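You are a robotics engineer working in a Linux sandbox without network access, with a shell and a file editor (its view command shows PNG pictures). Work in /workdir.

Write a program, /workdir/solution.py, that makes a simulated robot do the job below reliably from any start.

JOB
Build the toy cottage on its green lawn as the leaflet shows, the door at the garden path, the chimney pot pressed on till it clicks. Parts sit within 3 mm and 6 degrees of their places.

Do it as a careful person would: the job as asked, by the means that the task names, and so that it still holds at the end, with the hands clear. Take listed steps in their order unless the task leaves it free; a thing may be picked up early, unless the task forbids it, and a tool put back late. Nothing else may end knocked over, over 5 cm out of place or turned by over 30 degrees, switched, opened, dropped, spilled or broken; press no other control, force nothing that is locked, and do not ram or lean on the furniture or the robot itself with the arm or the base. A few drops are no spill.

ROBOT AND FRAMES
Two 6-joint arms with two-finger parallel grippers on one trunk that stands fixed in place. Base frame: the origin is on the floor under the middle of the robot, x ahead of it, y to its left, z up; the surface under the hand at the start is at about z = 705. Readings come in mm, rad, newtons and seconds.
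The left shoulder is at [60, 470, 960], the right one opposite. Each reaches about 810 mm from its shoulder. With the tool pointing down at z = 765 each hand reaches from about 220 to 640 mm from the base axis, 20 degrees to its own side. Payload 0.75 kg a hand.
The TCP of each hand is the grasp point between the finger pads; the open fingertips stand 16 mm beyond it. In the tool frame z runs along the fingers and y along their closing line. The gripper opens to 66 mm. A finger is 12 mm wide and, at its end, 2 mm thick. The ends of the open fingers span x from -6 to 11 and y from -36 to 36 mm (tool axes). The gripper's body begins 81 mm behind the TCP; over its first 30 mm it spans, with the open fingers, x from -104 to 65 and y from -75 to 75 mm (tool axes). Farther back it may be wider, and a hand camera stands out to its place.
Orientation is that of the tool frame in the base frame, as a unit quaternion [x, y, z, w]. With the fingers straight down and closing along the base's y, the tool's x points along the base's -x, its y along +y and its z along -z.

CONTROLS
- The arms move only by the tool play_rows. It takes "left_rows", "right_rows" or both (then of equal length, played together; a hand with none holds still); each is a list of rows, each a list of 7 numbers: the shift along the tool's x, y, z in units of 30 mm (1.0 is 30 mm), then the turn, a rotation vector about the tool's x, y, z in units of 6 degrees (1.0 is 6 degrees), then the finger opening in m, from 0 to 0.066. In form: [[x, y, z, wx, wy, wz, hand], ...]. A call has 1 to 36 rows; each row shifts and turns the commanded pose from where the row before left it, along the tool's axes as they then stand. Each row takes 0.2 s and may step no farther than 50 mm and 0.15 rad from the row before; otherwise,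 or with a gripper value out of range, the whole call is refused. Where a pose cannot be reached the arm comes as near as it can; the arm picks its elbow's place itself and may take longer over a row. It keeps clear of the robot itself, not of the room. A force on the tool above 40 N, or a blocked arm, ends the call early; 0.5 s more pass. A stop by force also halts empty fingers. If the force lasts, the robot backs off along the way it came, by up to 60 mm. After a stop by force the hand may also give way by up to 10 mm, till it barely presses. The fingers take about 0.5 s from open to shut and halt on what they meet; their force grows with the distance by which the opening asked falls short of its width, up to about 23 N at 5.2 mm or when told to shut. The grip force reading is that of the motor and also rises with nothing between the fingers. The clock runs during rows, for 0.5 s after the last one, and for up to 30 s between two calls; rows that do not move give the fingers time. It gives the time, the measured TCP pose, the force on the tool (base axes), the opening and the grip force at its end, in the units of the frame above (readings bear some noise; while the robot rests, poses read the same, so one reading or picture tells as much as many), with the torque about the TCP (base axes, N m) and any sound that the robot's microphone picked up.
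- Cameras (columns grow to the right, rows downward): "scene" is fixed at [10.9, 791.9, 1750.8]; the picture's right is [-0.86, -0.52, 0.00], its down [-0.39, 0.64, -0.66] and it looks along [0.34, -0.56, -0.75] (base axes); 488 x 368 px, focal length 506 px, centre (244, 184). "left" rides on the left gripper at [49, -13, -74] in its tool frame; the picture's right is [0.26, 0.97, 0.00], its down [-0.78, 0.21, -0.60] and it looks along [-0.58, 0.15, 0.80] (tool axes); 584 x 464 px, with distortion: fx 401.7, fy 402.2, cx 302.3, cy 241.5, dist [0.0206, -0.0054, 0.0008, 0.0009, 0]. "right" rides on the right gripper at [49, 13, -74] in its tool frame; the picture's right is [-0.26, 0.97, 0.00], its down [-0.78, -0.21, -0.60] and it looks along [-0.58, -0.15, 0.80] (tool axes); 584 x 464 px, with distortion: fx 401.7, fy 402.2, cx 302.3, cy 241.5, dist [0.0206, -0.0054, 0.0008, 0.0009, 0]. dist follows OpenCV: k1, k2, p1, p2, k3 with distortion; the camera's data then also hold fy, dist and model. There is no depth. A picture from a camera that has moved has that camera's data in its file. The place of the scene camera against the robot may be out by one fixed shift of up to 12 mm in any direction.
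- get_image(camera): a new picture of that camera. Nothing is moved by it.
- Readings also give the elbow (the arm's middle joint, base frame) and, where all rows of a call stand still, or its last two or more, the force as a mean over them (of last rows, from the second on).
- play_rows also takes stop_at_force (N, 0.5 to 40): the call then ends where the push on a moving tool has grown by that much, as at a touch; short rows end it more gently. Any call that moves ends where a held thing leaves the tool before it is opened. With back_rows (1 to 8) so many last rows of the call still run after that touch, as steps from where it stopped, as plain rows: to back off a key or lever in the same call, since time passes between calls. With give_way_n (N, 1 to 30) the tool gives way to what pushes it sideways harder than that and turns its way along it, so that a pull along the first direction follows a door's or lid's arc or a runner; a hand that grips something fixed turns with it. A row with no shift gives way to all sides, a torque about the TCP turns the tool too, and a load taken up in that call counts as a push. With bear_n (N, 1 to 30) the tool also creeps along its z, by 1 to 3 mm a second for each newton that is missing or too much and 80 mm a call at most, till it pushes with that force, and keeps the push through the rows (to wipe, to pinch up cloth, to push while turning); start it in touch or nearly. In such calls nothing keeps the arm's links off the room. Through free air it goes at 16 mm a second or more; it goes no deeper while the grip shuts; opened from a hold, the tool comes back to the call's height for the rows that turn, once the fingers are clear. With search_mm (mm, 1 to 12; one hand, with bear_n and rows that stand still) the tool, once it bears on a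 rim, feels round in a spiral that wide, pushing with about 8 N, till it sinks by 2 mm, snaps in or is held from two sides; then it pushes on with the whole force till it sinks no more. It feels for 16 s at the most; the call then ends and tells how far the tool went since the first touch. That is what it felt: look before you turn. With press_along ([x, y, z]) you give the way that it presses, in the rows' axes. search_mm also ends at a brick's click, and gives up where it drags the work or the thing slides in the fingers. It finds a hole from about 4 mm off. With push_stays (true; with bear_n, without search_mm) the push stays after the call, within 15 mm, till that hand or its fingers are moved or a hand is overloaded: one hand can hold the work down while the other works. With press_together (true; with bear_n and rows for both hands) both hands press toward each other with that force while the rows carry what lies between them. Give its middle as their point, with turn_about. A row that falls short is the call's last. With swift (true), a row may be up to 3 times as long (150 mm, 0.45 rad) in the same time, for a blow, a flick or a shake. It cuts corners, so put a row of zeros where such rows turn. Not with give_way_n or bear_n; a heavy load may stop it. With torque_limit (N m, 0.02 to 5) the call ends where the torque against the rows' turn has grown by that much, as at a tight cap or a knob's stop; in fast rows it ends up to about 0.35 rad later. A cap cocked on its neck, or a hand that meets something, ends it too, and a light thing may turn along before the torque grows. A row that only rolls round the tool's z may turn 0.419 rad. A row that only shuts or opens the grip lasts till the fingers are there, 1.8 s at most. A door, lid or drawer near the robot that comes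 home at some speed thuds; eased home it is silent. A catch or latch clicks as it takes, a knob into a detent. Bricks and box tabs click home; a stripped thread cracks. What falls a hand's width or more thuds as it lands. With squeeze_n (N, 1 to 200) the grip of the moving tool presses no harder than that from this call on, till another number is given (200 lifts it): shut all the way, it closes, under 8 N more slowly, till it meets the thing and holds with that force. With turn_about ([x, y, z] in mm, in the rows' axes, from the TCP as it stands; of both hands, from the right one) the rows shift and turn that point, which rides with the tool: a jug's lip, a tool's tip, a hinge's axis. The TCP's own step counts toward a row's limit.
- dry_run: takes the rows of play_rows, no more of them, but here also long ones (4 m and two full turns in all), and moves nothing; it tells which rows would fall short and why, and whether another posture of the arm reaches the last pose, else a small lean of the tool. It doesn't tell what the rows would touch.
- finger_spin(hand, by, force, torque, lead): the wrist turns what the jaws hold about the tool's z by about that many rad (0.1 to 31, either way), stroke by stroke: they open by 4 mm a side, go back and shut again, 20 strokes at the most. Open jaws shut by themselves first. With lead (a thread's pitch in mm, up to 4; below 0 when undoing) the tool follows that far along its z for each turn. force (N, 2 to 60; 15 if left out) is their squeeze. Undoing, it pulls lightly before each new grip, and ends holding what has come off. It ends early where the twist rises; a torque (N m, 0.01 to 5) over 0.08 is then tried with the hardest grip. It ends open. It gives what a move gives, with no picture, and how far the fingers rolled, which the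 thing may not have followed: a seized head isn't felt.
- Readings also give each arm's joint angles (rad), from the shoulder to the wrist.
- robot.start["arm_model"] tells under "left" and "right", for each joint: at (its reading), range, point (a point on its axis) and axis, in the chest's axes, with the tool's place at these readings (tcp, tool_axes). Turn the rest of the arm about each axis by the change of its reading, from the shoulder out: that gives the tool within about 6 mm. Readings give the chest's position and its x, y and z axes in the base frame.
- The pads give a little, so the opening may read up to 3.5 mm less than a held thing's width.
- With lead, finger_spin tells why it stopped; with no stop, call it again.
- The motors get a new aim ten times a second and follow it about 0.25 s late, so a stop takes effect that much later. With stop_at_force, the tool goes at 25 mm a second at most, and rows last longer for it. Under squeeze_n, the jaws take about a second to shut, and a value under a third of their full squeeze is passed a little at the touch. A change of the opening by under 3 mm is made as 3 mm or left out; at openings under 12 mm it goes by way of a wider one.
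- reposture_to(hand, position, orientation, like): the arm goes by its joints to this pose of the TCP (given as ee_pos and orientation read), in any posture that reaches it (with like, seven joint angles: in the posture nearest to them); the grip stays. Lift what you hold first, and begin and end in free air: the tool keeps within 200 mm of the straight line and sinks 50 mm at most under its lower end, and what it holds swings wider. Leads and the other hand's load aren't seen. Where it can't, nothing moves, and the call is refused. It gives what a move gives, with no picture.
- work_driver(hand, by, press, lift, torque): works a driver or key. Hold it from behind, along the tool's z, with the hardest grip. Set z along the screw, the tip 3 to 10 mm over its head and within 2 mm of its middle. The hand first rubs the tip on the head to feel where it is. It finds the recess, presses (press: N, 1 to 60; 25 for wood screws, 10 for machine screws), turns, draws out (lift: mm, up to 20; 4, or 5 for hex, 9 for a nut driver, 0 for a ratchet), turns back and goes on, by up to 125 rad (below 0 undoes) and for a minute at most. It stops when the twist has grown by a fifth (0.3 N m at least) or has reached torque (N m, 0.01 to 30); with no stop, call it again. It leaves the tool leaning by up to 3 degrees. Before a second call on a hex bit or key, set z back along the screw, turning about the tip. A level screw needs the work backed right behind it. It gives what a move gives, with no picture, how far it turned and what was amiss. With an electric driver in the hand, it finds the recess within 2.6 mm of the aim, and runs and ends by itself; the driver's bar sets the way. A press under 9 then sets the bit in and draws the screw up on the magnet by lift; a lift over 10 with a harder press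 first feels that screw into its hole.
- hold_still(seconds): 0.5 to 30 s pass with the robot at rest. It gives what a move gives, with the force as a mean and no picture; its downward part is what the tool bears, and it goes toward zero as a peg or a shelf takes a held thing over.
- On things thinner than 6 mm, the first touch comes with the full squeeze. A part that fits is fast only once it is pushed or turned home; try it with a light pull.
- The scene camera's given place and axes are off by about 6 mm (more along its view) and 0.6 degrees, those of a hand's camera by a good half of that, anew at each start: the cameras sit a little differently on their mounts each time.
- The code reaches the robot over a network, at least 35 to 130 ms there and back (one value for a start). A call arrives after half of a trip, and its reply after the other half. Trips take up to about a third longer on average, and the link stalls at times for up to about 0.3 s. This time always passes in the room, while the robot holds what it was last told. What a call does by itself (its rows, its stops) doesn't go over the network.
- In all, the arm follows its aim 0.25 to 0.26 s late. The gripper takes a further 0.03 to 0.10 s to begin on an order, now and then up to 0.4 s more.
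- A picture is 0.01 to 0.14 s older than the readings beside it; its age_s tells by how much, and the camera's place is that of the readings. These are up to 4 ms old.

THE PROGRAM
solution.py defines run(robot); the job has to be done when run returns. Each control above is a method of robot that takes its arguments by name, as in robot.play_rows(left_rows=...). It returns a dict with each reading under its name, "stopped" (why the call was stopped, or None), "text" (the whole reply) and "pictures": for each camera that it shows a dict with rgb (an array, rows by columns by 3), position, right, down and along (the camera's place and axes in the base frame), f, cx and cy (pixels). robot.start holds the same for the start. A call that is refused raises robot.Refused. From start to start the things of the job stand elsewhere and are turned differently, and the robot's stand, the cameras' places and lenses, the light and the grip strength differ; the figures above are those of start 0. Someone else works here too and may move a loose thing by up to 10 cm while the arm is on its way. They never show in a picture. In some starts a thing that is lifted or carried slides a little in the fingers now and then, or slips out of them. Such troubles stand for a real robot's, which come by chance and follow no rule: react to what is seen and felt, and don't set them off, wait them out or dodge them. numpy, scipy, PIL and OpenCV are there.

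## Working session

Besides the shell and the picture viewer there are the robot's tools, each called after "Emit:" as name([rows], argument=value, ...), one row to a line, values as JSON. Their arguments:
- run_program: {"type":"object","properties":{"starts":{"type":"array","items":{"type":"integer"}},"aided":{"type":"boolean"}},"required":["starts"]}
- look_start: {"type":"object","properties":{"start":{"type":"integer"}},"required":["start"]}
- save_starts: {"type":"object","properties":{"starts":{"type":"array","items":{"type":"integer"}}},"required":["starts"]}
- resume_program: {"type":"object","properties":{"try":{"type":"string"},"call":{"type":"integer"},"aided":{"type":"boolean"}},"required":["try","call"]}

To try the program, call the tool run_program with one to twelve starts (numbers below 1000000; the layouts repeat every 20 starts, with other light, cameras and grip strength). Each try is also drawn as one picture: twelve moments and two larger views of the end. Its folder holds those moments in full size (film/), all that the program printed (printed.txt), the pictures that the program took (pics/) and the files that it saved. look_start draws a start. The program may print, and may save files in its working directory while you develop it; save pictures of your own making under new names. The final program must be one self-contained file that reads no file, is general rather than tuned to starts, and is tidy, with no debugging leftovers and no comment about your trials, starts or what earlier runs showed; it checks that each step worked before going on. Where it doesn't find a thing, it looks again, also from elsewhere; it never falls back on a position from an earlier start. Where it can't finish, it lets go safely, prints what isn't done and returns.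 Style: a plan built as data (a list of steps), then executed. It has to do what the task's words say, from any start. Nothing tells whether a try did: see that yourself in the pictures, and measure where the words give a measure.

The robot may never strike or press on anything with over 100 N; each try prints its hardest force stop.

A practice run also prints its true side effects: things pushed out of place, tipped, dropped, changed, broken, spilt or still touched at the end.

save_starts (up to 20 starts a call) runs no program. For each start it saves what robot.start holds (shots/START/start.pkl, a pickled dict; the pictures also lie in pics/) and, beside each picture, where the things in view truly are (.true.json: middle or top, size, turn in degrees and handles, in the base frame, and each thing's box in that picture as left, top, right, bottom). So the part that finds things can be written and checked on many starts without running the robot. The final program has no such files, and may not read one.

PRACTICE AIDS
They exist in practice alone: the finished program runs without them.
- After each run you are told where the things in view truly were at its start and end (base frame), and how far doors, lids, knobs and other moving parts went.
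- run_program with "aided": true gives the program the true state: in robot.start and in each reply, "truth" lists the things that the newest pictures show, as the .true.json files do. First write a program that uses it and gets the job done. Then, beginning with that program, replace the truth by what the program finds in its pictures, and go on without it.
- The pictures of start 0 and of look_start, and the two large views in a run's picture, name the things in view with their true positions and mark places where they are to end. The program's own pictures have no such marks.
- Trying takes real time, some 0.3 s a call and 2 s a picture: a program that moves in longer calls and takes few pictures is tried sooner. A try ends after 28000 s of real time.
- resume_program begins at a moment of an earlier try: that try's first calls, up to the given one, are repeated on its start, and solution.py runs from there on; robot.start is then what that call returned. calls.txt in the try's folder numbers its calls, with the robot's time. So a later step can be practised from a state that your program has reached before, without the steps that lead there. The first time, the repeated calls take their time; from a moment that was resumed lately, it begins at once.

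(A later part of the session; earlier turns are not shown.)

View /workdir/runs/041_start316/film.png

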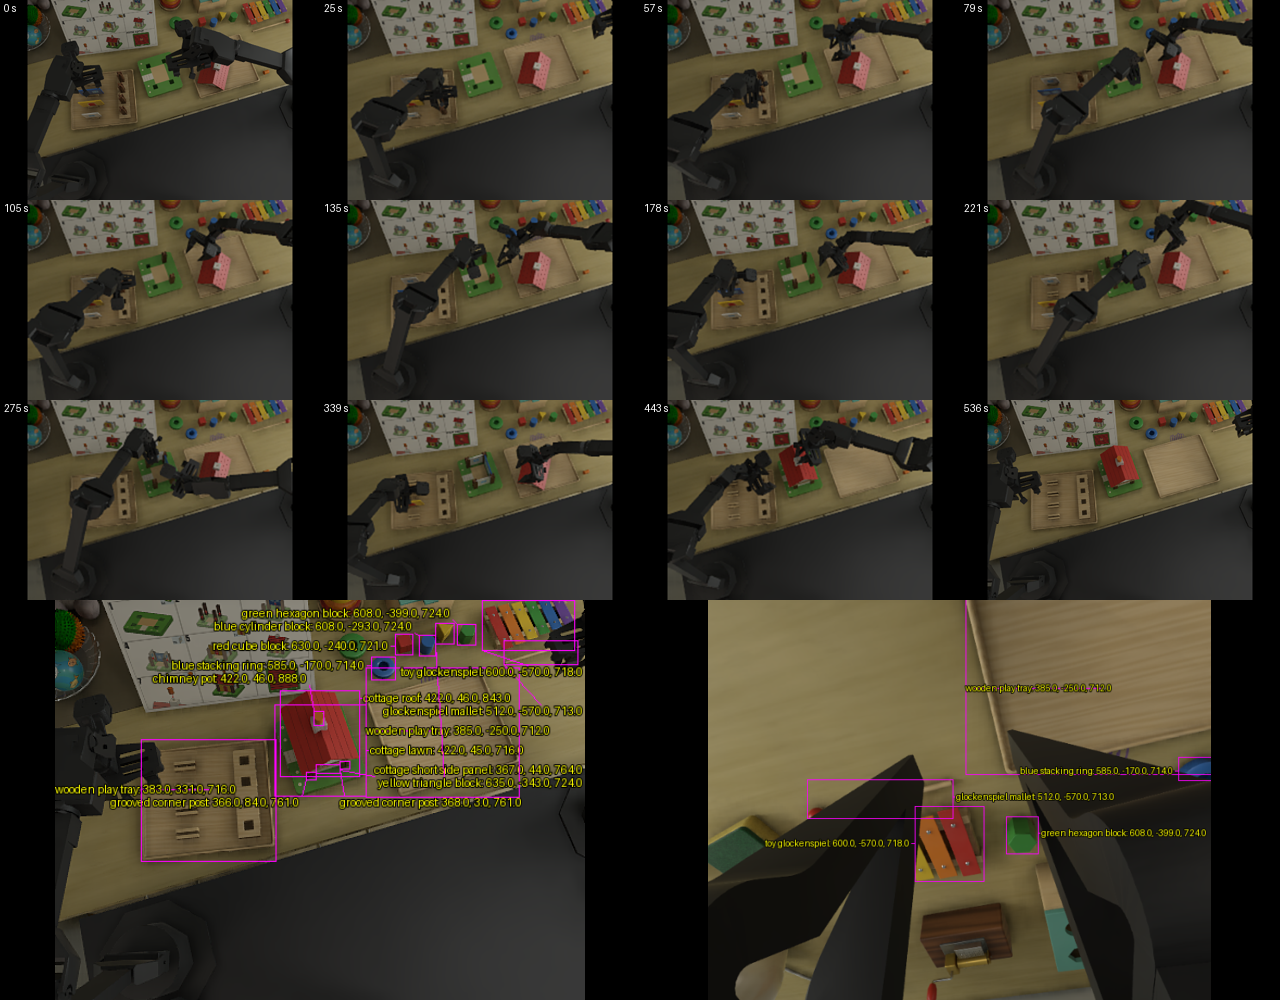

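View /workdir/runs/041_start310/film.png

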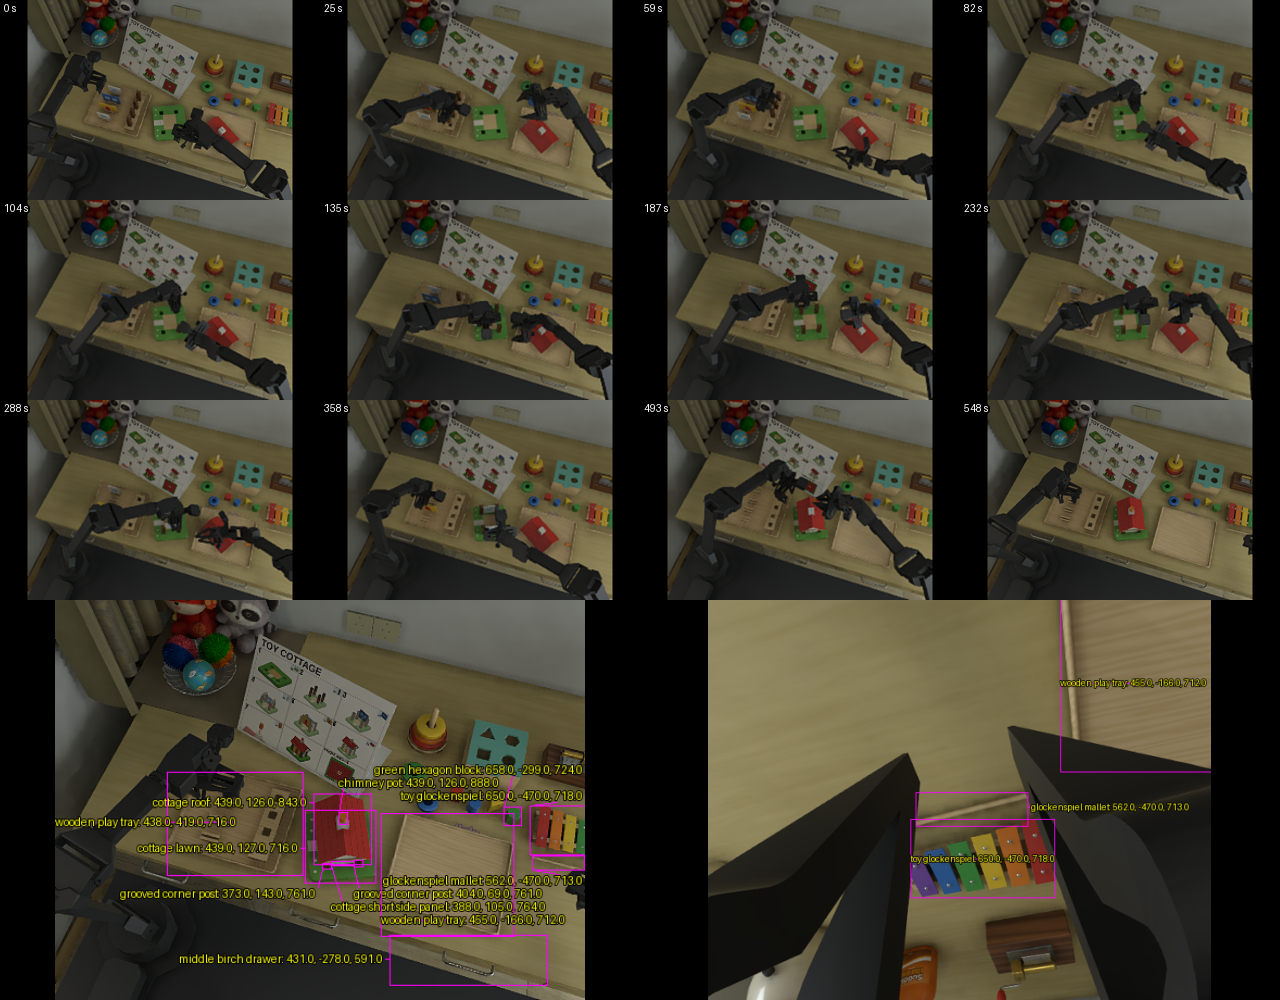

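View /workdir/runs/041_start306/film.png

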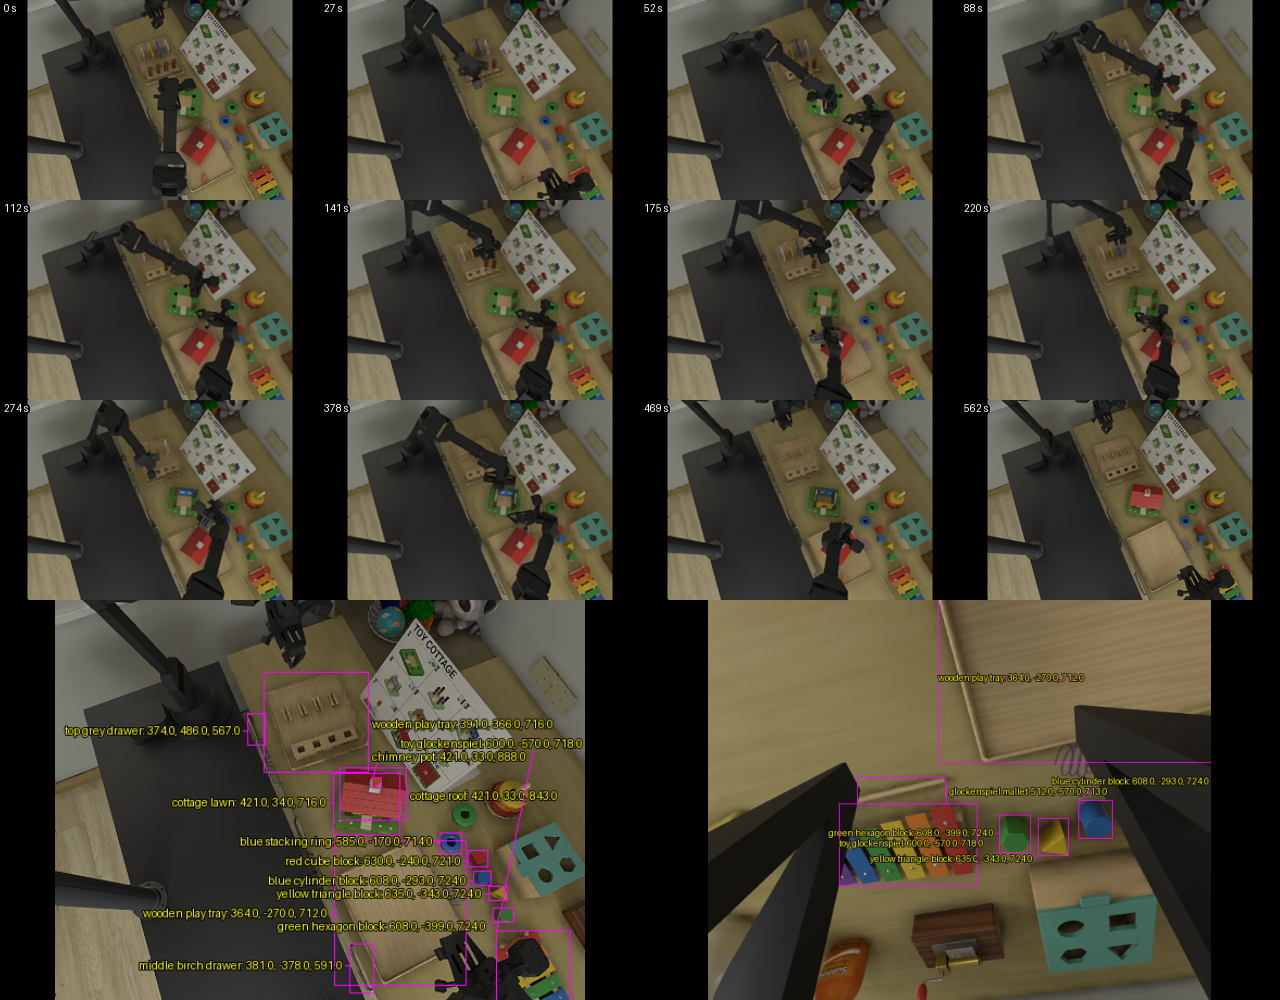

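Emit:
run_program(starts=[400,404,408,409,411,412,413,415,417,419], aided=false)

```text
start 400: the program ran to its end; ended at 564 s after 534 calls; force stops 0; side effects: none; picture: runs/042_start400/film.png
truly, at the start (base frame, mm): cottage lawn middle [441.0, -9.0, 716.0], turned -101.0 degrees; grooved corner post middle [355.0, 195.0, 760.0], turned -91.0 degrees; grooved corner post middle [407.0, 194.0, 760.0], turned -91.0 degrees; grooved corner post middle [459.0, 193.0, 760.0], turned -91.0 degrees; grooved corner post middle [511.0, 192.0, 760.0], turned -91.0 degrees; cottage blue window panel middle [463.0, 333.0, 748.0], turned -91.0 degrees; cottage short side panel middle [355.0, 335.0, 748.0], turned -91.0 degrees; cottage short side panel middle [517.0, 332.0, 748.0], turned -91.0 degrees; cottage yellow door panel middle [409.0, 334.0, 748.0], turned -91.0 degrees; cottage roof middle [459.0, -287.0, 752.0], turned -74.0 degrees; chimney pot middle [421.0, -431.0, 720.0], turned -79.0 degrees; wooden play tray middle [435.0, 289.0, 716.0], turned -91.0 degrees; wooden play tray middle [440.0, -313.0, 712.0], turned -88.0 degrees; blue stacking ring middle [635.0, -220.0, 714.0], turned -90.0 degrees; left birch drawer middle [431.0, -6.0, 591.0], slid to 0.0 (shut 0.0, open 304.0); green stacking ring middle [715.0, -165.0, 714.0], turned -90.0 degrees
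truly, at the end (base frame, mm): cottage lawn middle [441.0, -9.0, 716.0], turned -101.0 degrees; grooved corner post middle [391.0, -56.0, 761.0], turned -11.0 degrees; grooved corner post middle [412.0, 52.0, 761.0], turned -101.0 degrees; cottage yellow door panel middle [401.0, -2.0, 764.0], turned -101.0 degrees; cottage roof middle [441.0, -11.0, 843.0], turned -101.0 degrees; chimney pot middle [441.0, -11.0, 888.0], turned -108.0 degrees; wooden play tray middle [440.0, -313.0, 712.0], turned -88.0 degrees; wooden play tray middle [434.0, 289.0, 716.0], turned -91.0 degrees; green hexagon block middle [658.0, -449.0, 724.0], turned -39.0 degrees; blue cylinder block middle [658.0, -343.0, 724.0], turned -73.0 degrees; middle birch drawer middle [431.0, -428.0, 591.0], slid to 0.0 (shut 0.0, open 304.0); yellow triangle block middle [685.0, -393.0, 724.0], turned -56.0 degrees; glockenspiel mallet middle [562.0, -620.0, 713.0], turned -90.0 degrees; blue stacking ring middle [635.0, -220.0, 714.0], turned -90.0 degrees
truly, parts that move: left birch drawer slides from 0 (shut) to 304 (open) mm: 0 at the start, 0 to 0 on the way, 0 at the end; top grey drawer slides from 0 (shut) to 296 (open) mm: 0 at the start, 0 to 0 on the way, 0 at the end; middle birch drawer slides from 0 (shut) to 304 (open) mm: 0 at the start, 0 to 0 on the way, 0 at the end
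The cottage is built.

start 404: the program ran to its end; ended at 498 s after 471 calls; force stops 0; side effects: none; picture: runs/042_start404/film.png
truly, at the start (base frame, mm): cottage lawn middle [346.0, -18.0, 716.0], turned 109.0 degrees; grooved corner post middle [297.0, 200.0, 760.0], turned -95.0 degrees; grooved corner post middle [349.0, 196.0, 760.0], turned -95.0 degrees; grooved corner post middle [401.0, 192.0, 760.0], turned -95.0 degrees; grooved corner post middle [452.0, 188.0, 760.0], turned -95.0 degrees; cottage blue window panel middle [413.0, 331.0, 748.0], turned -95.0 degrees; cottage short side panel middle [305.0, 340.0, 748.0], turned -95.0 degrees; cottage short side panel middle [467.0, 327.0, 748.0], turned -95.0 degrees; cottage yellow door panel middle [359.0, 336.0, 748.0], turned -95.0 degrees; cottage roof middle [415.0, -283.0, 752.0], turned -79.0 degrees; chimney pot middle [298.0, -302.0, 720.0], turned -56.0 degrees; wooden play tray middle [382.0, 289.0, 716.0], turned -95.0 degrees; leaflet middle [693.0, 143.0, 838.0], turned -86.0 degrees
truly, at the end (base frame, mm): cottage lawn middle [346.0, -18.0, 716.0], turned 109.0 degrees; grooved corner post middle [327.0, -82.0, 761.0], turned 19.0 degrees; grooved corner post middle [402.0, -56.0, 761.0], turned 19.0 degrees; grooved corner post middle [290.0, 21.0, 761.0], turned -161.0 degrees; cottage blue window panel middle [308.0, -30.0, 764.0], turned -71.0 degrees; cottage roof middle [347.0, -16.0, 843.0], turned -71.0 degrees; chimney pot middle [347.0, -16.0, 888.0], turned -31.0 degrees; wooden play tray middle [394.0, -307.0, 712.0], turned -93.0 degrees; wooden play tray middle [382.0, 289.0, 716.0], turned -95.0 degrees; green hexagon block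 middle [608.0, -449.0, 724.0], turned -39.0 degrees; blue cylinder block middle [608.0, -343.0, 724.0], turned -73.0 degrees; yellow triangle block middle [635.0, -393.0, 724.0], turned -56.0 degrees; red cube block middle [630.0, -290.0, 721.0], turned -90.0 degrees; blue stacking ring middle [585.0, -220.0, 714.0], turned -90.0 degrees; glockenspiel mallet middle [512.0, -620.0, 713.0], turned -90.0 degrees; toy glockenspiel middle [600.0, -620.0, 718.0], turned -90.0 degrees
truly, parts that move: left birch drawer slides from 0 (shut) to 304 (open) mm: 0 at the start, 0 to 0 on the way, 0 at the end; top grey drawer slides from 0 (shut) to 296 (open) mm: 0 at the start, 0 to 0 on the way, 0 at the end
The cottage is built.

start 408: the program ran to its end; ended at 496 s after 474 calls; force stops 0; side effects: none; picture: runs/042_start408/film.png
truly, at the start (base frame, mm): cottage lawn middle [484.0, 81.0, 716.0], turned -7.0 degrees; grooved corner post middle [407.0, 285.0, 760.0], turned -90.0 degrees; grooved corner post middle [459.0, 285.0, 760.0], turned -90.0 degrees; grooved corner post middle [511.0, 285.0, 760.0], turned -90.0 degrees; grooved corner post middle [563.0, 285.0, 760.0], turned -90.0 degrees; cottage blue window panel middle [512.0, 425.0, 748.0], turned -90.0 degrees; cottage short side panel middle [404.0, 425.0, 748.0], turned -90.0 degrees; cottage short side panel middle [566.0, 425.0, 748.0], turned -90.0 degrees; cottage yellow door panel middle [458.0, 425.0, 748.0], turned -90.0 degrees; cottage roof middle [488.0, -182.0, 752.0], turned -71.0 degrees; chimney pot middle [393.0, -326.0, 720.0], turned 128.0 degrees; wooden play tray middle [485.0, 380.0, 716.0], turned -90.0 degrees; wooden play tray middle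 [470.0, -208.0, 712.0], turned -85.0 degrees
truly, at the end (base frame, mm): cottage lawn middle [484.0, 81.0, 716.0], turned -7.0 degrees; cottage roof middle [484.0, 82.0, 843.0], turned -8.0 degrees; chimney pot middle [484.0, 82.0, 888.0], turned -147.0 degrees; wooden play tray middle [484.0, 380.0, 716.0], turned -90.0 degrees; wooden play tray middle [471.0, -208.0, 712.0], turned -85.0 degrees; glockenspiel mallet middle [612.0, -520.0, 713.0], turned -90.0 degrees
truly, parts that move: left birch drawer slides from 0 (shut) to 304 (open) mm: 0 at the start, 0 to 0 on the way, 0 at the end; middle birch drawer slides from 0 (shut) to 304 (open) mm: 0 at the start, 0 to 0 on the way, 0 at the end; top grey drawer slides from 0 (shut) to 296 (open) mm: 0 at the start, 0 to 0 on the way, 0 at the end
The cottage is built.

start 409: the program ran to its end; ended at 537 s after 514 calls; force stops 0; side effects: none; picture: runs/042_start409/film.png
truly, at the start (base frame, mm): cottage lawn middle [520.0, -3.0, 716.0], turned -77.0 degrees; grooved corner post middle [417.0, 200.0, 760.0], turned -86.0 degrees; grooved corner post middle [469.0, 203.0, 760.0], turned -86.0 degrees; grooved corner post middle [521.0, 207.0, 760.0], turned -86.0 degrees; grooved corner post middle [573.0, 210.0, 760.0], turned -86.0 degrees; cottage blue window panel middle [513.0, 347.0, 748.0], turned -86.0 degrees; cottage short side panel middle [405.0, 340.0, 748.0], turned -86.0 degrees; cottage short side panel middle [566.0, 350.0, 748.0], turned -86.0 degrees; cottage yellow door panel middle [459.0, 343.0, 748.0], turned -86.0 degrees; cottage roof middle [438.0, -252.0, 752.0], turned 12.0 degrees; chimney pot middle [436.0, -489.0, 715.0], turned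 -118.0 degrees; wooden play tray middle [489.0, 300.0, 716.0], turned -86.0 degrees; wooden play tray middle [473.0, -297.0, 712.0], turned -87.0 degrees; left birch drawer middle [481.0, -6.0, 591.0], slid to 0.0 (shut 0.0, open 304.0); top grey drawer middle [474.0, 436.0, 567.0], slid to 0.0 (shut 0.0, open 296.0)
truly, at the end (base frame, mm): cottage lawn middle [520.0, -3.0, 716.0], turned -77.0 degrees; grooved corner post middle [493.0, -65.0, 761.0], turned -77.0 degrees; grooved corner post middle [469.0, 42.0, 761.0], turned -77.0 degrees; cottage yellow door panel middle [481.0, -11.0, 764.0], turned -77.0 degrees; cottage roof middle [520.0, -1.0, 843.0], turned 103.0 degrees; chimney pot middle [520.0, -1.0, 888.0], turned -98.0 degrees; wooden play tray middle [473.0, -297.0, 712.0], turned -87.0 degrees; wooden play tray middle [489.0, 300.0, 716.0], turned -86.0 degrees; middle birch drawer middle [481.0, -428.0, 591.0], slid to 0.0 (shut 0.0, open 304.0)
truly, parts that move: left birch drawer slides from 0 (shut) to 304 (open) mm: 0 at the start, 0 to 0 on the way, 0 at the end; top grey drawer slides from 0 (shut) to 296 (open) mm: 0 at the start, 0 to 0 on the way, 0 at the end; middle birch drawer slides from 0 (shut) to 304 (open) mm: 0 at the start, 0 to 0 on the way, 0 at the end
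The cottage is built.

start 411: the program ran to its end; ended at 542 s after 506 calls; force stops 0; side effects: none; picture: runs/042_start411/film.png
truly, at the start (base frame, mm): cottage lawn middle [314.0, -53.0, 716.0], turned -100.0 degrees; grooved corner post middle [260.0, 173.0, 760.0], turned -91.0 degrees; grooved corner post middle [312.0, 171.0, 760.0], turned -91.0 degrees; grooved corner post middle [364.0, 170.0, 760.0], turned -91.0 degrees; grooved corner post middle [416.0, 169.0, 760.0], turned -91.0 degrees; cottage blue window panel middle [368.0, 310.0, 748.0], turned -91.0 degrees; cottage short side panel middle [260.0, 313.0, 748.0], turned -91.0 degrees; cottage short side panel middle [422.0, 309.0, 748.0], turned -91.0 degrees; cottage yellow door panel middle [314.0, 311.0, 748.0], turned -91.0 degrees; cottage roof middle [281.0, -311.0, 752.0], turned -96.0 degrees; chimney pot middle [332.0, -442.0, 720.0], turned 17.0 degrees; wooden play tray middle [340.0, 266.0, 716.0], turned -91.0 degrees; leaflet middle [657.0, 143.0, 838.0], turned -83.0 degrees; blue stacking ring middle [535.0, -220.0, 714.0], turned -90.0 degrees; wooden play tray middle [322.0, -345.0, 712.0], turned -88.0 degrees; green stacking ring middle [615.0, -165.0, 714.0], turned -90.0 degrees
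truly, at the end (base frame, mm): cottage lawn middle [314.0, -53.0, 716.0], turned -100.0 degrees; grooved corner post middle [265.0, -101.0, 761.0], turned -9.0 degrees; grooved corner post middle [284.0, 8.0, 761.0], turned -100.0 degrees; grooved corner post middle [363.0, -5.0, 761.0], turned -100.0 degrees; cottage short side panel middle [324.0, 1.0, 764.0], turned 170.0 degrees; cottage roof middle [315.0, -53.0, 843.0], turned -99.0 degrees; chimney pot middle [315.0, -53.0, 888.0], turned -14.0 degrees; wooden play tray middle [322.0, -345.0, 712.0], turned -88.0 degrees; wooden play tray middle [340.0, 266.0, 716.0], turned -92.0 degrees; green hexagon block middle [558.0, -449.0, 724.0], turned -39.0 degrees; blue cylinder block middle [558.0, -343.0, 724.0], turned -73.0 degrees; yellow triangle block middle [585.0, -393.0, 724.0], turned -56.0 degrees; red cube block middle [580.0, -290.0, 721.0], turned -90.0 degrees; blue stacking ring middle [535.0, -220.0, 714.0], turned -90.0 degrees; glockenspiel mallet middle [462.0, -620.0, 713.0], turned -90.0 degrees; toy glockenspiel middle [550.0, -620.0, 718.0], turned -90.0 degrees
The cottage is built.

start 412: the program ran to its end; ended at 502 s after 484 calls; force stops 0; side effects: none; picture: runs/042_start412/film.png
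truly, at the start (base frame, mm): cottage lawn middle [473.0, 45.0, 716.0], turned 77.0 degrees; grooved corner post middle [407.0, 285.0, 760.0], turned -90.0 degrees; grooved corner post middle [459.0, 285.0, 760.0], turned -90.0 degrees; grooved corner post middle [511.0, 285.0, 760.0], turned -90.0 degrees; grooved corner post middle [563.0, 285.0, 760.0], turned -90.0 degrees; cottage blue window panel middle [512.0, 425.0, 748.0], turned -90.0 degrees; cottage short side panel middle [404.0, 425.0, 748.0], turned -90.0 degrees; cottage short side panel middle [566.0, 425.0, 748.0], turned -90.0 degrees; cottage yellow door panel middle [458.0, 425.0, 748.0], turned -90.0 degrees; cottage roof middle [519.0, -216.0, 752.0], turned -100.0 degrees; chimney pot middle [388.0, -162.0, 720.0], turned -145.0 degrees; wooden play tray middle [485.0, 380.0, 716.0], turned -90.0 degrees; wooden play tray middle [485.0, -245.0, 712.0], turned -92.0 degrees; left birch drawer middle [481.0, 94.0, 591.0], slid to 0.0 (shut 0.0, open 304.0)
truly, at the end (base frame, mm): cottage lawn middle [473.0, 45.0, 716.0], turned 77.0 degrees; cottage roof middle [473.0, 45.0, 843.0], turned -103.0 degrees; chimney pot middle [473.0, 45.0, 888.0], turned -95.0 degrees; wooden play tray middle [485.0, 380.0, 716.0], turned -90.0 degrees; wooden play tray middle [485.0, -245.0, 712.0], turned -92.0 degrees; glockenspiel mallet middle [612.0, -520.0, 713.0], turned -90.0 degrees
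truly, parts that move: left birch drawer slides from 0 (shut) to 304 (open) mm: 0 at the start, 0 to 0 on the way, 0 at the end; top grey drawer slides from 0 (shut) to 296 (open) mm: 0 at the start, 0 to 0 on the way, 0 at the end
The cottage is built.

start 413: the program ran to its end; ended at 517 s after 495 calls; force stops 0; side effects: none; picture: runs/042_start413/film.png
truly, at the start (base frame, mm): cottage lawn middle [444.0, -18.0, 716.0], turned 2.0 degrees; grooved corner post middle [360.0, 148.0, 760.0], turned -91.0 degrees; grooved corner post middle [412.0, 147.0, 760.0], turned -91.0 degrees; grooved corner post middle [464.0, 146.0, 760.0], turned -91.0 degrees; grooved corner post middle [516.0, 145.0, 760.0], turned -91.0 degrees; cottage blue window panel middle [468.0, 286.0, 748.0], turned -91.0 degrees; cottage short side panel middle [360.0, 288.0, 748.0], turned -91.0 degrees; cottage short side panel middle [522.0, 285.0, 748.0], turned -91.0 degrees; cottage yellow door panel middle [414.0, 287.0, 748.0], turned -91.0 degrees; cottage roof middle [384.0, -239.0, 752.0], turned 104.0 degrees; chimney pot middle [378.0, -483.0, 714.0], turned 116.0 degrees; wooden play tray middle [440.0, 242.0, 716.0], turned -91.0 degrees; wooden play tray middle [424.0, -279.0, 712.0], turned -91.0 degrees
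truly, at the end (base frame, mm): cottage lawn middle [444.0, -18.0, 716.0], turned 2.0 degrees; grooved corner post middle [390.0, -60.0, 761.0], turned 2.0 degrees; grooved corner post middle [388.0, 20.0, 760.0], turned -89.0 degrees; cottage short side panel middle [390.0, -21.0, 764.0], turned -89.0 degrees; cottage roof middle [444.0, -19.0, 843.0], turned -179.0 degrees; chimney pot middle [444.0, -19.0, 888.0], turned -108.0 degrees; wooden play tray middle [424.0, -279.0, 712.0], turned -91.0 degrees; wooden play tray middle [439.0, 242.0, 716.0], turned -91.0 degrees; middle birch drawer middle [431.0, -428.0, 591.0], slid to 0.0 (shut 0.0, open 304.0); green hexagon block middle [658.0, -449.0, 724.0], turned -39.0 degrees; blue cylinder block middle [658.0, -343.0, 724.0], turned -73.0 degrees; glockenspiel mallet middle [562.0, -620.0, 713.0], turned -90.0 degrees
truly, parts that move: middle birch drawer slides from 0 (shut) to 304 (open) mm: 0 at the start, 0 to 0 on the way, 0 at the end; left birch drawer slides from 0 (shut) to 304 (open) mm: 0 at the start, 0 to 0 on the way, 0 at the end; top grey drawer slides from 0 (shut) to 296 (open) mm: 0 at the start, 0 to 0 on the way, 0 at the end
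The cottage is built.

start 415: the program ran to its end; ended at 468 s after 465 calls; force stops 0; side effects: none; picture: runs/042_start415/film.png
truly, at the start (base frame, mm): cottage lawn middle [443.0, 81.0, 716.0], turned -89.0 degrees; grooved corner post middle [363.0, 262.0, 760.0], turned -91.0 degrees; grooved corner post middle [415.0, 261.0, 760.0], turned -91.0 degrees; grooved corner post middle [467.0, 260.0, 760.0], turned -91.0 degrees; grooved corner post middle [519.0, 259.0, 760.0], turned -91.0 degrees; cottage blue window panel middle [471.0, 400.0, 748.0], turned -91.0 degrees; cottage short side panel middle [363.0, 402.0, 748.0], turned -91.0 degrees; cottage short side panel middle [525.0, 399.0, 748.0], turned -91.0 degrees; cottage yellow door panel middle [417.0, 401.0, 748.0], turned -91.0 degrees; cottage roof middle [470.0, -282.0, 752.0], turned 179.0 degrees; chimney pot middle [379.0, -387.0, 714.0], turned 142.0 degrees; wooden play tray middle [443.0, 355.0, 716.0], turned -91.0 degrees; wooden play tray middle [435.0, -200.0, 712.0], turned -90.0 degrees; left birch drawer middle [431.0, 94.0, 591.0], slid to 0.0 (shut 0.0, open 304.0); leaflet middle [729.0, 239.0, 838.0], turned -82.0 degrees; blue stacking ring middle [635.0, -120.0, 714.0], turned -90.0 degrees
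truly, at the end (base frame, mm): cottage lawn middle [443.0, 81.0, 716.0], turned -89.0 degrees; cottage roof middle [443.0, 82.0, 843.0], turned -88.0 degrees; chimney pot middle [443.0, 82.0, 888.0], turned -103.0 degrees; wooden play tray middle [443.0, 356.0, 716.0], turned -91.0 degrees; wooden play tray middle [435.0, -200.0, 712.0], turned -90.0 degrees; glockenspiel mallet middle [562.0, -520.0, 713.0], turned -90.0 degrees; green hexagon block middle [658.0, -349.0, 724.0], turned -39.0 degrees; middle birch drawer middle [431.0, -328.0, 591.0], slid to 0.0 (shut 0.0, open 304.0); toy glockenspiel middle [650.0, -520.0, 718.0], turned -90.0 degrees
truly, parts that move: left birch drawer slides from 0 (shut) to 304 (open) mm: 0 at the start, 0 to 0 on the way, 0 at the end; top grey drawer slides from 0 (shut) to 296 (open) mm: 0 at the start, 0 to 0 on the way, 0 at the end; middle birch drawer slides from 0 (shut) to 304 (open) mm: 0 at the start, 0 to 0 on the way, 0 at the end
The cottage is built.

start 417: the program ran to its end; ended at 542 s after 488 calls; force stops 0; side effects: none; picture: runs/042_start417/film.png
truly, at the start (base frame, mm): cottage lawn middle [498.0, 21.0, 716.0], turned 20.0 degrees; grooved corner post middle [409.0, 245.0, 760.0], turned -93.0 degrees; grooved corner post middle [461.0, 242.0, 760.0], turned -93.0 degrees; grooved corner post middle [513.0, 240.0, 760.0], turned -93.0 degrees; grooved corner post middle [565.0, 237.0, 760.0], turned -93.0 degrees; cottage blue window panel middle [521.0, 379.0, 748.0], turned -93.0 degrees; cottage short side panel middle [413.0, 385.0, 748.0], turned -93.0 degrees; cottage short side panel middle [575.0, 377.0, 748.0], turned -93.0 degrees; cottage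 yellow door panel middle [467.0, 382.0, 748.0], turned -93.0 degrees; cottage roof middle [522.0, -257.0, 752.0], turned -78.0 degrees; chimney pot middle [398.0, -301.0, 720.0], turned 60.0 degrees; wooden play tray middle [492.0, 336.0, 716.0], turned -93.0 degrees; wooden play tray middle [501.0, -281.0, 712.0], turned -92.0 degrees; left birch drawer middle [481.0, 44.0, 591.0], slid to 0.0 (shut 0.0, open 304.0)
truly, at the end (base frame, mm): cottage lawn middle [498.0, 21.0, 716.0], turned 20.0 degrees; cottage roof middle [499.0, 23.0, 843.0], turned 21.0 degrees; chimney pot middle [499.0, 23.0, 888.0], turned -152.0 degrees; wooden play tray middle [490.0, 336.0, 716.0], turned -93.0 degrees; wooden play tray middle [501.0, -281.0, 712.0], turned -92.0 degrees; middle birch drawer middle [481.0, -378.0, 591.0], slid to 0.0 (shut 0.0, open 304.0)
truly, parts that move: left birch drawer slides from 0 (shut) to 304 (open) mm: 0 at the start, 0 to 0 on the way, 0 at the end; middle birch drawer slides from 0 (shut) to 304 (open) mm: 0 at the start, 0 to 0 on the way, 0 at the end; top grey drawer slides from 0 (shut) to 296 (open) mm: 0 at the start, 0 to 0 on the way, 0 at the end
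The cottage is built.

start 419: the program ran to its end; ended at 530 s after 469 calls; force stops 0; side effects: none; picture: runs/042_start419/film.png
truly, at the start (base frame, mm): cottage lawn middle [417.0, 46.0, 716.0], turned -90.0 degrees; grooved corner post middle [307.0, 235.0, 760.0], turned -90.0 degrees; grooved corner post middle [359.0, 235.0, 760.0], turned -90.0 degrees; grooved corner post middle [411.0, 235.0, 760.0], turned -90.0 degrees; grooved corner post middle [463.0, 235.0, 760.0], turned -90.0 degrees; cottage blue window panel middle [412.0, 375.0, 748.0], turned -90.0 degrees; cottage short side panel middle [304.0, 375.0, 748.0], turned -90.0 degrees; cottage short side panel middle [466.0, 375.0, 748.0], turned -90.0 degrees; cottage yellow door panel middle [358.0, 375.0, 748.0], turned -90.0 degrees; cottage roof middle [381.0, -278.0, 752.0], turned 156.0 degrees; chimney pot middle [317.0, -399.0, 720.0], turned 60.0 degrees; wooden play tray middle [385.0, 330.0, 716.0], turned -90.0 degrees; leaflet middle [686.0, 175.0, 838.0], turned -97.0 degrees
truly, at the end (base frame, mm): cottage lawn middle [417.0, 46.0, 716.0], turned -90.0 degrees; grooved corner post middle [377.0, -9.0, 761.0], turned -90.0 degrees; grooved corner post middle [377.0, 102.0, 761.0], turned -90.0 degrees; cottage yellow door panel middle [377.0, 47.0, 764.0], turned -90.0 degrees; cottage roof middle [417.0, 47.0, 843.0], turned 90.0 degrees; chimney pot middle [417.0, 47.0, 888.0], turned -72.0 degrees; wooden play tray middle [385.0, 330.0, 716.0], turned -90.0 degrees; wooden play tray middle [395.0, -275.0, 712.0], turned -94.0 degrees; green hexagon block middle [608.0, -399.0, 724.0], turned -39.0 degrees; glockenspiel mallet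 middle [512.0, -570.0, 713.0], turned -90.0 degrees; blue cylinder block middle [608.0, -293.0, 724.0], turned -73.0 degrees; yellow triangle block middle [635.0, -343.0, 724.0], turned -56.0 degrees; toy glockenspiel middle [600.0, -570.0, 718.0], turned -90.0 degrees; red cube block middle [630.0, -240.0, 721.0], turned -90.0 degrees; blue stacking ring middle [585.0, -170.0, 714.0], turned -90.0 degrees
truly, parts that move: left birch drawer slides from 0 (shut) to 304 (open) mm: 0 at the start, 0 to 0 on the way, 0 at the end; top grey drawer slides from 0 (shut) to 296 (open) mm: 0 at the start, 0 to 0 on the way, 0 at the end
The cottage is built.
```

```bash
cd /workdir; ls runs/042_start417 | head -20; ls runs/042_start417/film | head -30; grep -l "truly" -r runs/042_start417 2>/dev/null | head; cat src/d_shapes.py
```

```text
calls.txt
film
film.png
pics
printed.txt
solution.py
00_0s.png
01_24s.png
02_58s.png
03_80s.png
04_102s.png
05_127s.png
06_179s.png
07_224s.png
08_282s.png
09_350s.png
10_483s.png
11_542s.png


# ---------------------------------------------------------------- the parts and the hands

SOCKET_DEPTH, POST_HEIGHT, PANEL_HEIGHT, CHIMNEY_HEIGHT, TRAY_FLOOR = 16.0, 99.0, 75.0, 73.3, 6.0
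SOCKET = np.array([55.0, 40.0])
POST_SLOTS = [shift(95, y, TRAY_FLOOR) for y in (-78, -26, 26, 78)]
PANEL_SLOTS = [shift(-45, y, TRAY_FLOOR) for y in (-81, -27, 27, 81)]


def tray_shape(holders=()):
    rims = [box((-150, 150), (way * 122, way * 130), (0, 14)) for way in (1, -1)]
    rims += [box((way * 142, way * 150), (-130, 130), (0, 14)) for way in (1, -1)]
    floor = box((-150, 150), (-130, 130), (0, TRAY_FLOOR))
    return Shape([Solid(points, "wood", 0) for points in (floor, *rims, *holders)])


def rack_shape():
    return tray_shape([box((72, 118), (-106, 106), (TRAY_FLOOR, 22))]
                      + [apply(slot, box((-25, 25), (-9, 9), (0, 13))) for slot in PANEL_SLOTS])


def lawn_shape():
    paint = (0, 0.05)
    daisies = ((72.6, -71.6), (42, -68.1), (-44.1, -71.6), (-76.8, -68.3))
    return Shape([Solid(rounded(95, 85, 12, (-22, 0)), "green", 0.5),
                  Solid(box((-42, 42), (-34, 34), paint), "wood"),
                  Solid(box((-15.5, 15.5), (-84.3, -34), paint), "white")]
                 + [Solid(disc(4.3, paint, x, y, 12), "white") for x, y in daisies])


def post_shape():
    half, groove, core, bevel = 10.0, 3.0, 5.0, 1.8
    bar = np.vstack([box((groove, half), (groove, half), (bevel, POST_HEIGHT - bevel)),
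                     box((groove + bevel, half - bevel), (groove + bevel, half - bevel), (0, POST_HEIGHT))])
    return Shape([Solid(box((-core, core), (-core, core), (0, POST_HEIGHT)), "brown")]
                 + [Solid(bar * (x, y, 1), "brown") for x, y in CORNERS])


def panel_shape(length, colour):
    return Shape([Solid(box((-length / 2, length / 2), (-2.5, 2.5), (0, PANEL_HEIGHT)), colour)])


def roof_shape():
    ends, wide, ridge, eave, thick = (-82.0, 82.0), 64.9, 57.3, 9.6, 4.5
    inward = thick * unit(np.array([0, eave - ridge, -wide]))
    slope = np.vstack([box(ends, (0,), (ridge, ridge - thick)), box(ends, (wide,), (eave,)),
                       box(ends, (wide,), (eave,)) + inward])
    gables = np.vstack([box((-70, 70), (0,), (ridge - thick,)), box((-70, 70), (-58.5, 58.5), (8,))])
    board = box((-78.5, 78.5), (-60.5, 60.5), (0, 8))
    chimney = box((-13.85, 13.85), (-13.85, 13.85), (30, CHIMNEY_HEIGHT))
    peg = np.vstack([disc(2.75, (CHIMNEY_HEIGHT, 80.5), sides=12), disc(1.35, (82,), sides=12)])
    return Shape([Solid(slope, "red"), Solid(slope * (1, -1, 1), "red"), Solid(gables, "white", 0),
                  Solid(board, "wood", 0), Solid(chimney, "white"), Solid(peg, "wood", 0.5)])


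def pot_shape():
    body = np.vstack([disc(8.4, (0,)), disc(8.9, (0.5, 20))])
    rim = np.vstack([disc(9.5, (20, 24)), disc(10, (20.5, 23.5))])
    return Shape([Solid(body, "orange"), Solid(rim, "orange")])


def finger_shape(side):
    root = box((-17.0, 18.8), (4.6, 21.9), (-30,))
    blade = np.vstack([box((-0.5, 9.5), (0, 1.7), (16.1,)), root])
    heel = np.vstack([root + (0, 0, 0.5), box((-24, 28), (7, 28), (-48, -56)), box((-18, 20), (8, 28), (-80,))])
    return Shape([Solid(blade * (1, side, 1), "black"), Solid(heel * (1, side, 1), "black", 0)])


def palm_shape():
    block = [(x, y, z) for x, z in ((-90, -92), (-106, -112), (-66, -137), (-50, -112)) for y in (-23, 23)]
    return Shape([Solid(points, "black", 0) for points in (
        box((-16, 24), (-73, 73), (-78, -105)), block, box((-55, 24), (-22, 22), (-105, -140)),
        box((-28, 28), (-28, 28), (-140, -200)), box((24, 66), (-35, 35), (-66, -111)))])
```

```bash
cd /workdir && head -5 runs/042_start417/calls.txt | cut -c1-250; ls runs/042_start417/pics | wc -l; cat > t85.py <<'E'
import glob,sys,cv2,numpy as np
runs=['041_start303','041_start310','041_start316','041_start318','042_start408','042_start411','042_start412','042_start413','042_start415','042_start417']
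tiles=[]
for r in runs:
    ps=sorted(p for p in glob.glob(f'runs/{r}/pics/*.png') if 'scene' not in p); ps=ps[int(len(ps)*0.72):]
    best=None
    for p in ps:
        im=cv2.imread(p); h=cv2.cvtColor(im,cv2.COLOR_BGR2HSV); H,S,V=[h[...,i].astype(int) for i in range(3)]
        y=((H>17)&(H<33)&(S>175)&(V>50)).sum(); g=((H>38)&(H<75)&(S>90)).sum(); red=(((H<6)|(H>172))&(S>120)).sum()
        s=min(y,6000)*min(g,25000)*min(red+300,3000)
        if best is None or s>best[0]: best=(s,p,im)
    im=cv2.resize(best[2],(400,318)); im=np.clip(im*(1.0*120/max(im.mean(),60)),0,255).astype(np.uint8)
    cv2.putText(im,r[-3:]+' '+best[1].split('/')[-1],(5,18),0,0.55,(255,255,255),2); tiles.append(im)
tiles+= [np.zeros_like(tiles[0])]*2
cv2.imwrite('v/doors.png',np.vstack([np.hstack(tiles[i:i+4]) for i in (0,4,8)]))
E
python3 t85.py
```

```text
1 1.6 s reposture_to
2 1.7 s get_image
3 4.0 s reposture_to
4 4.1 s get_image
5 6.8 s reposture_to
300
```

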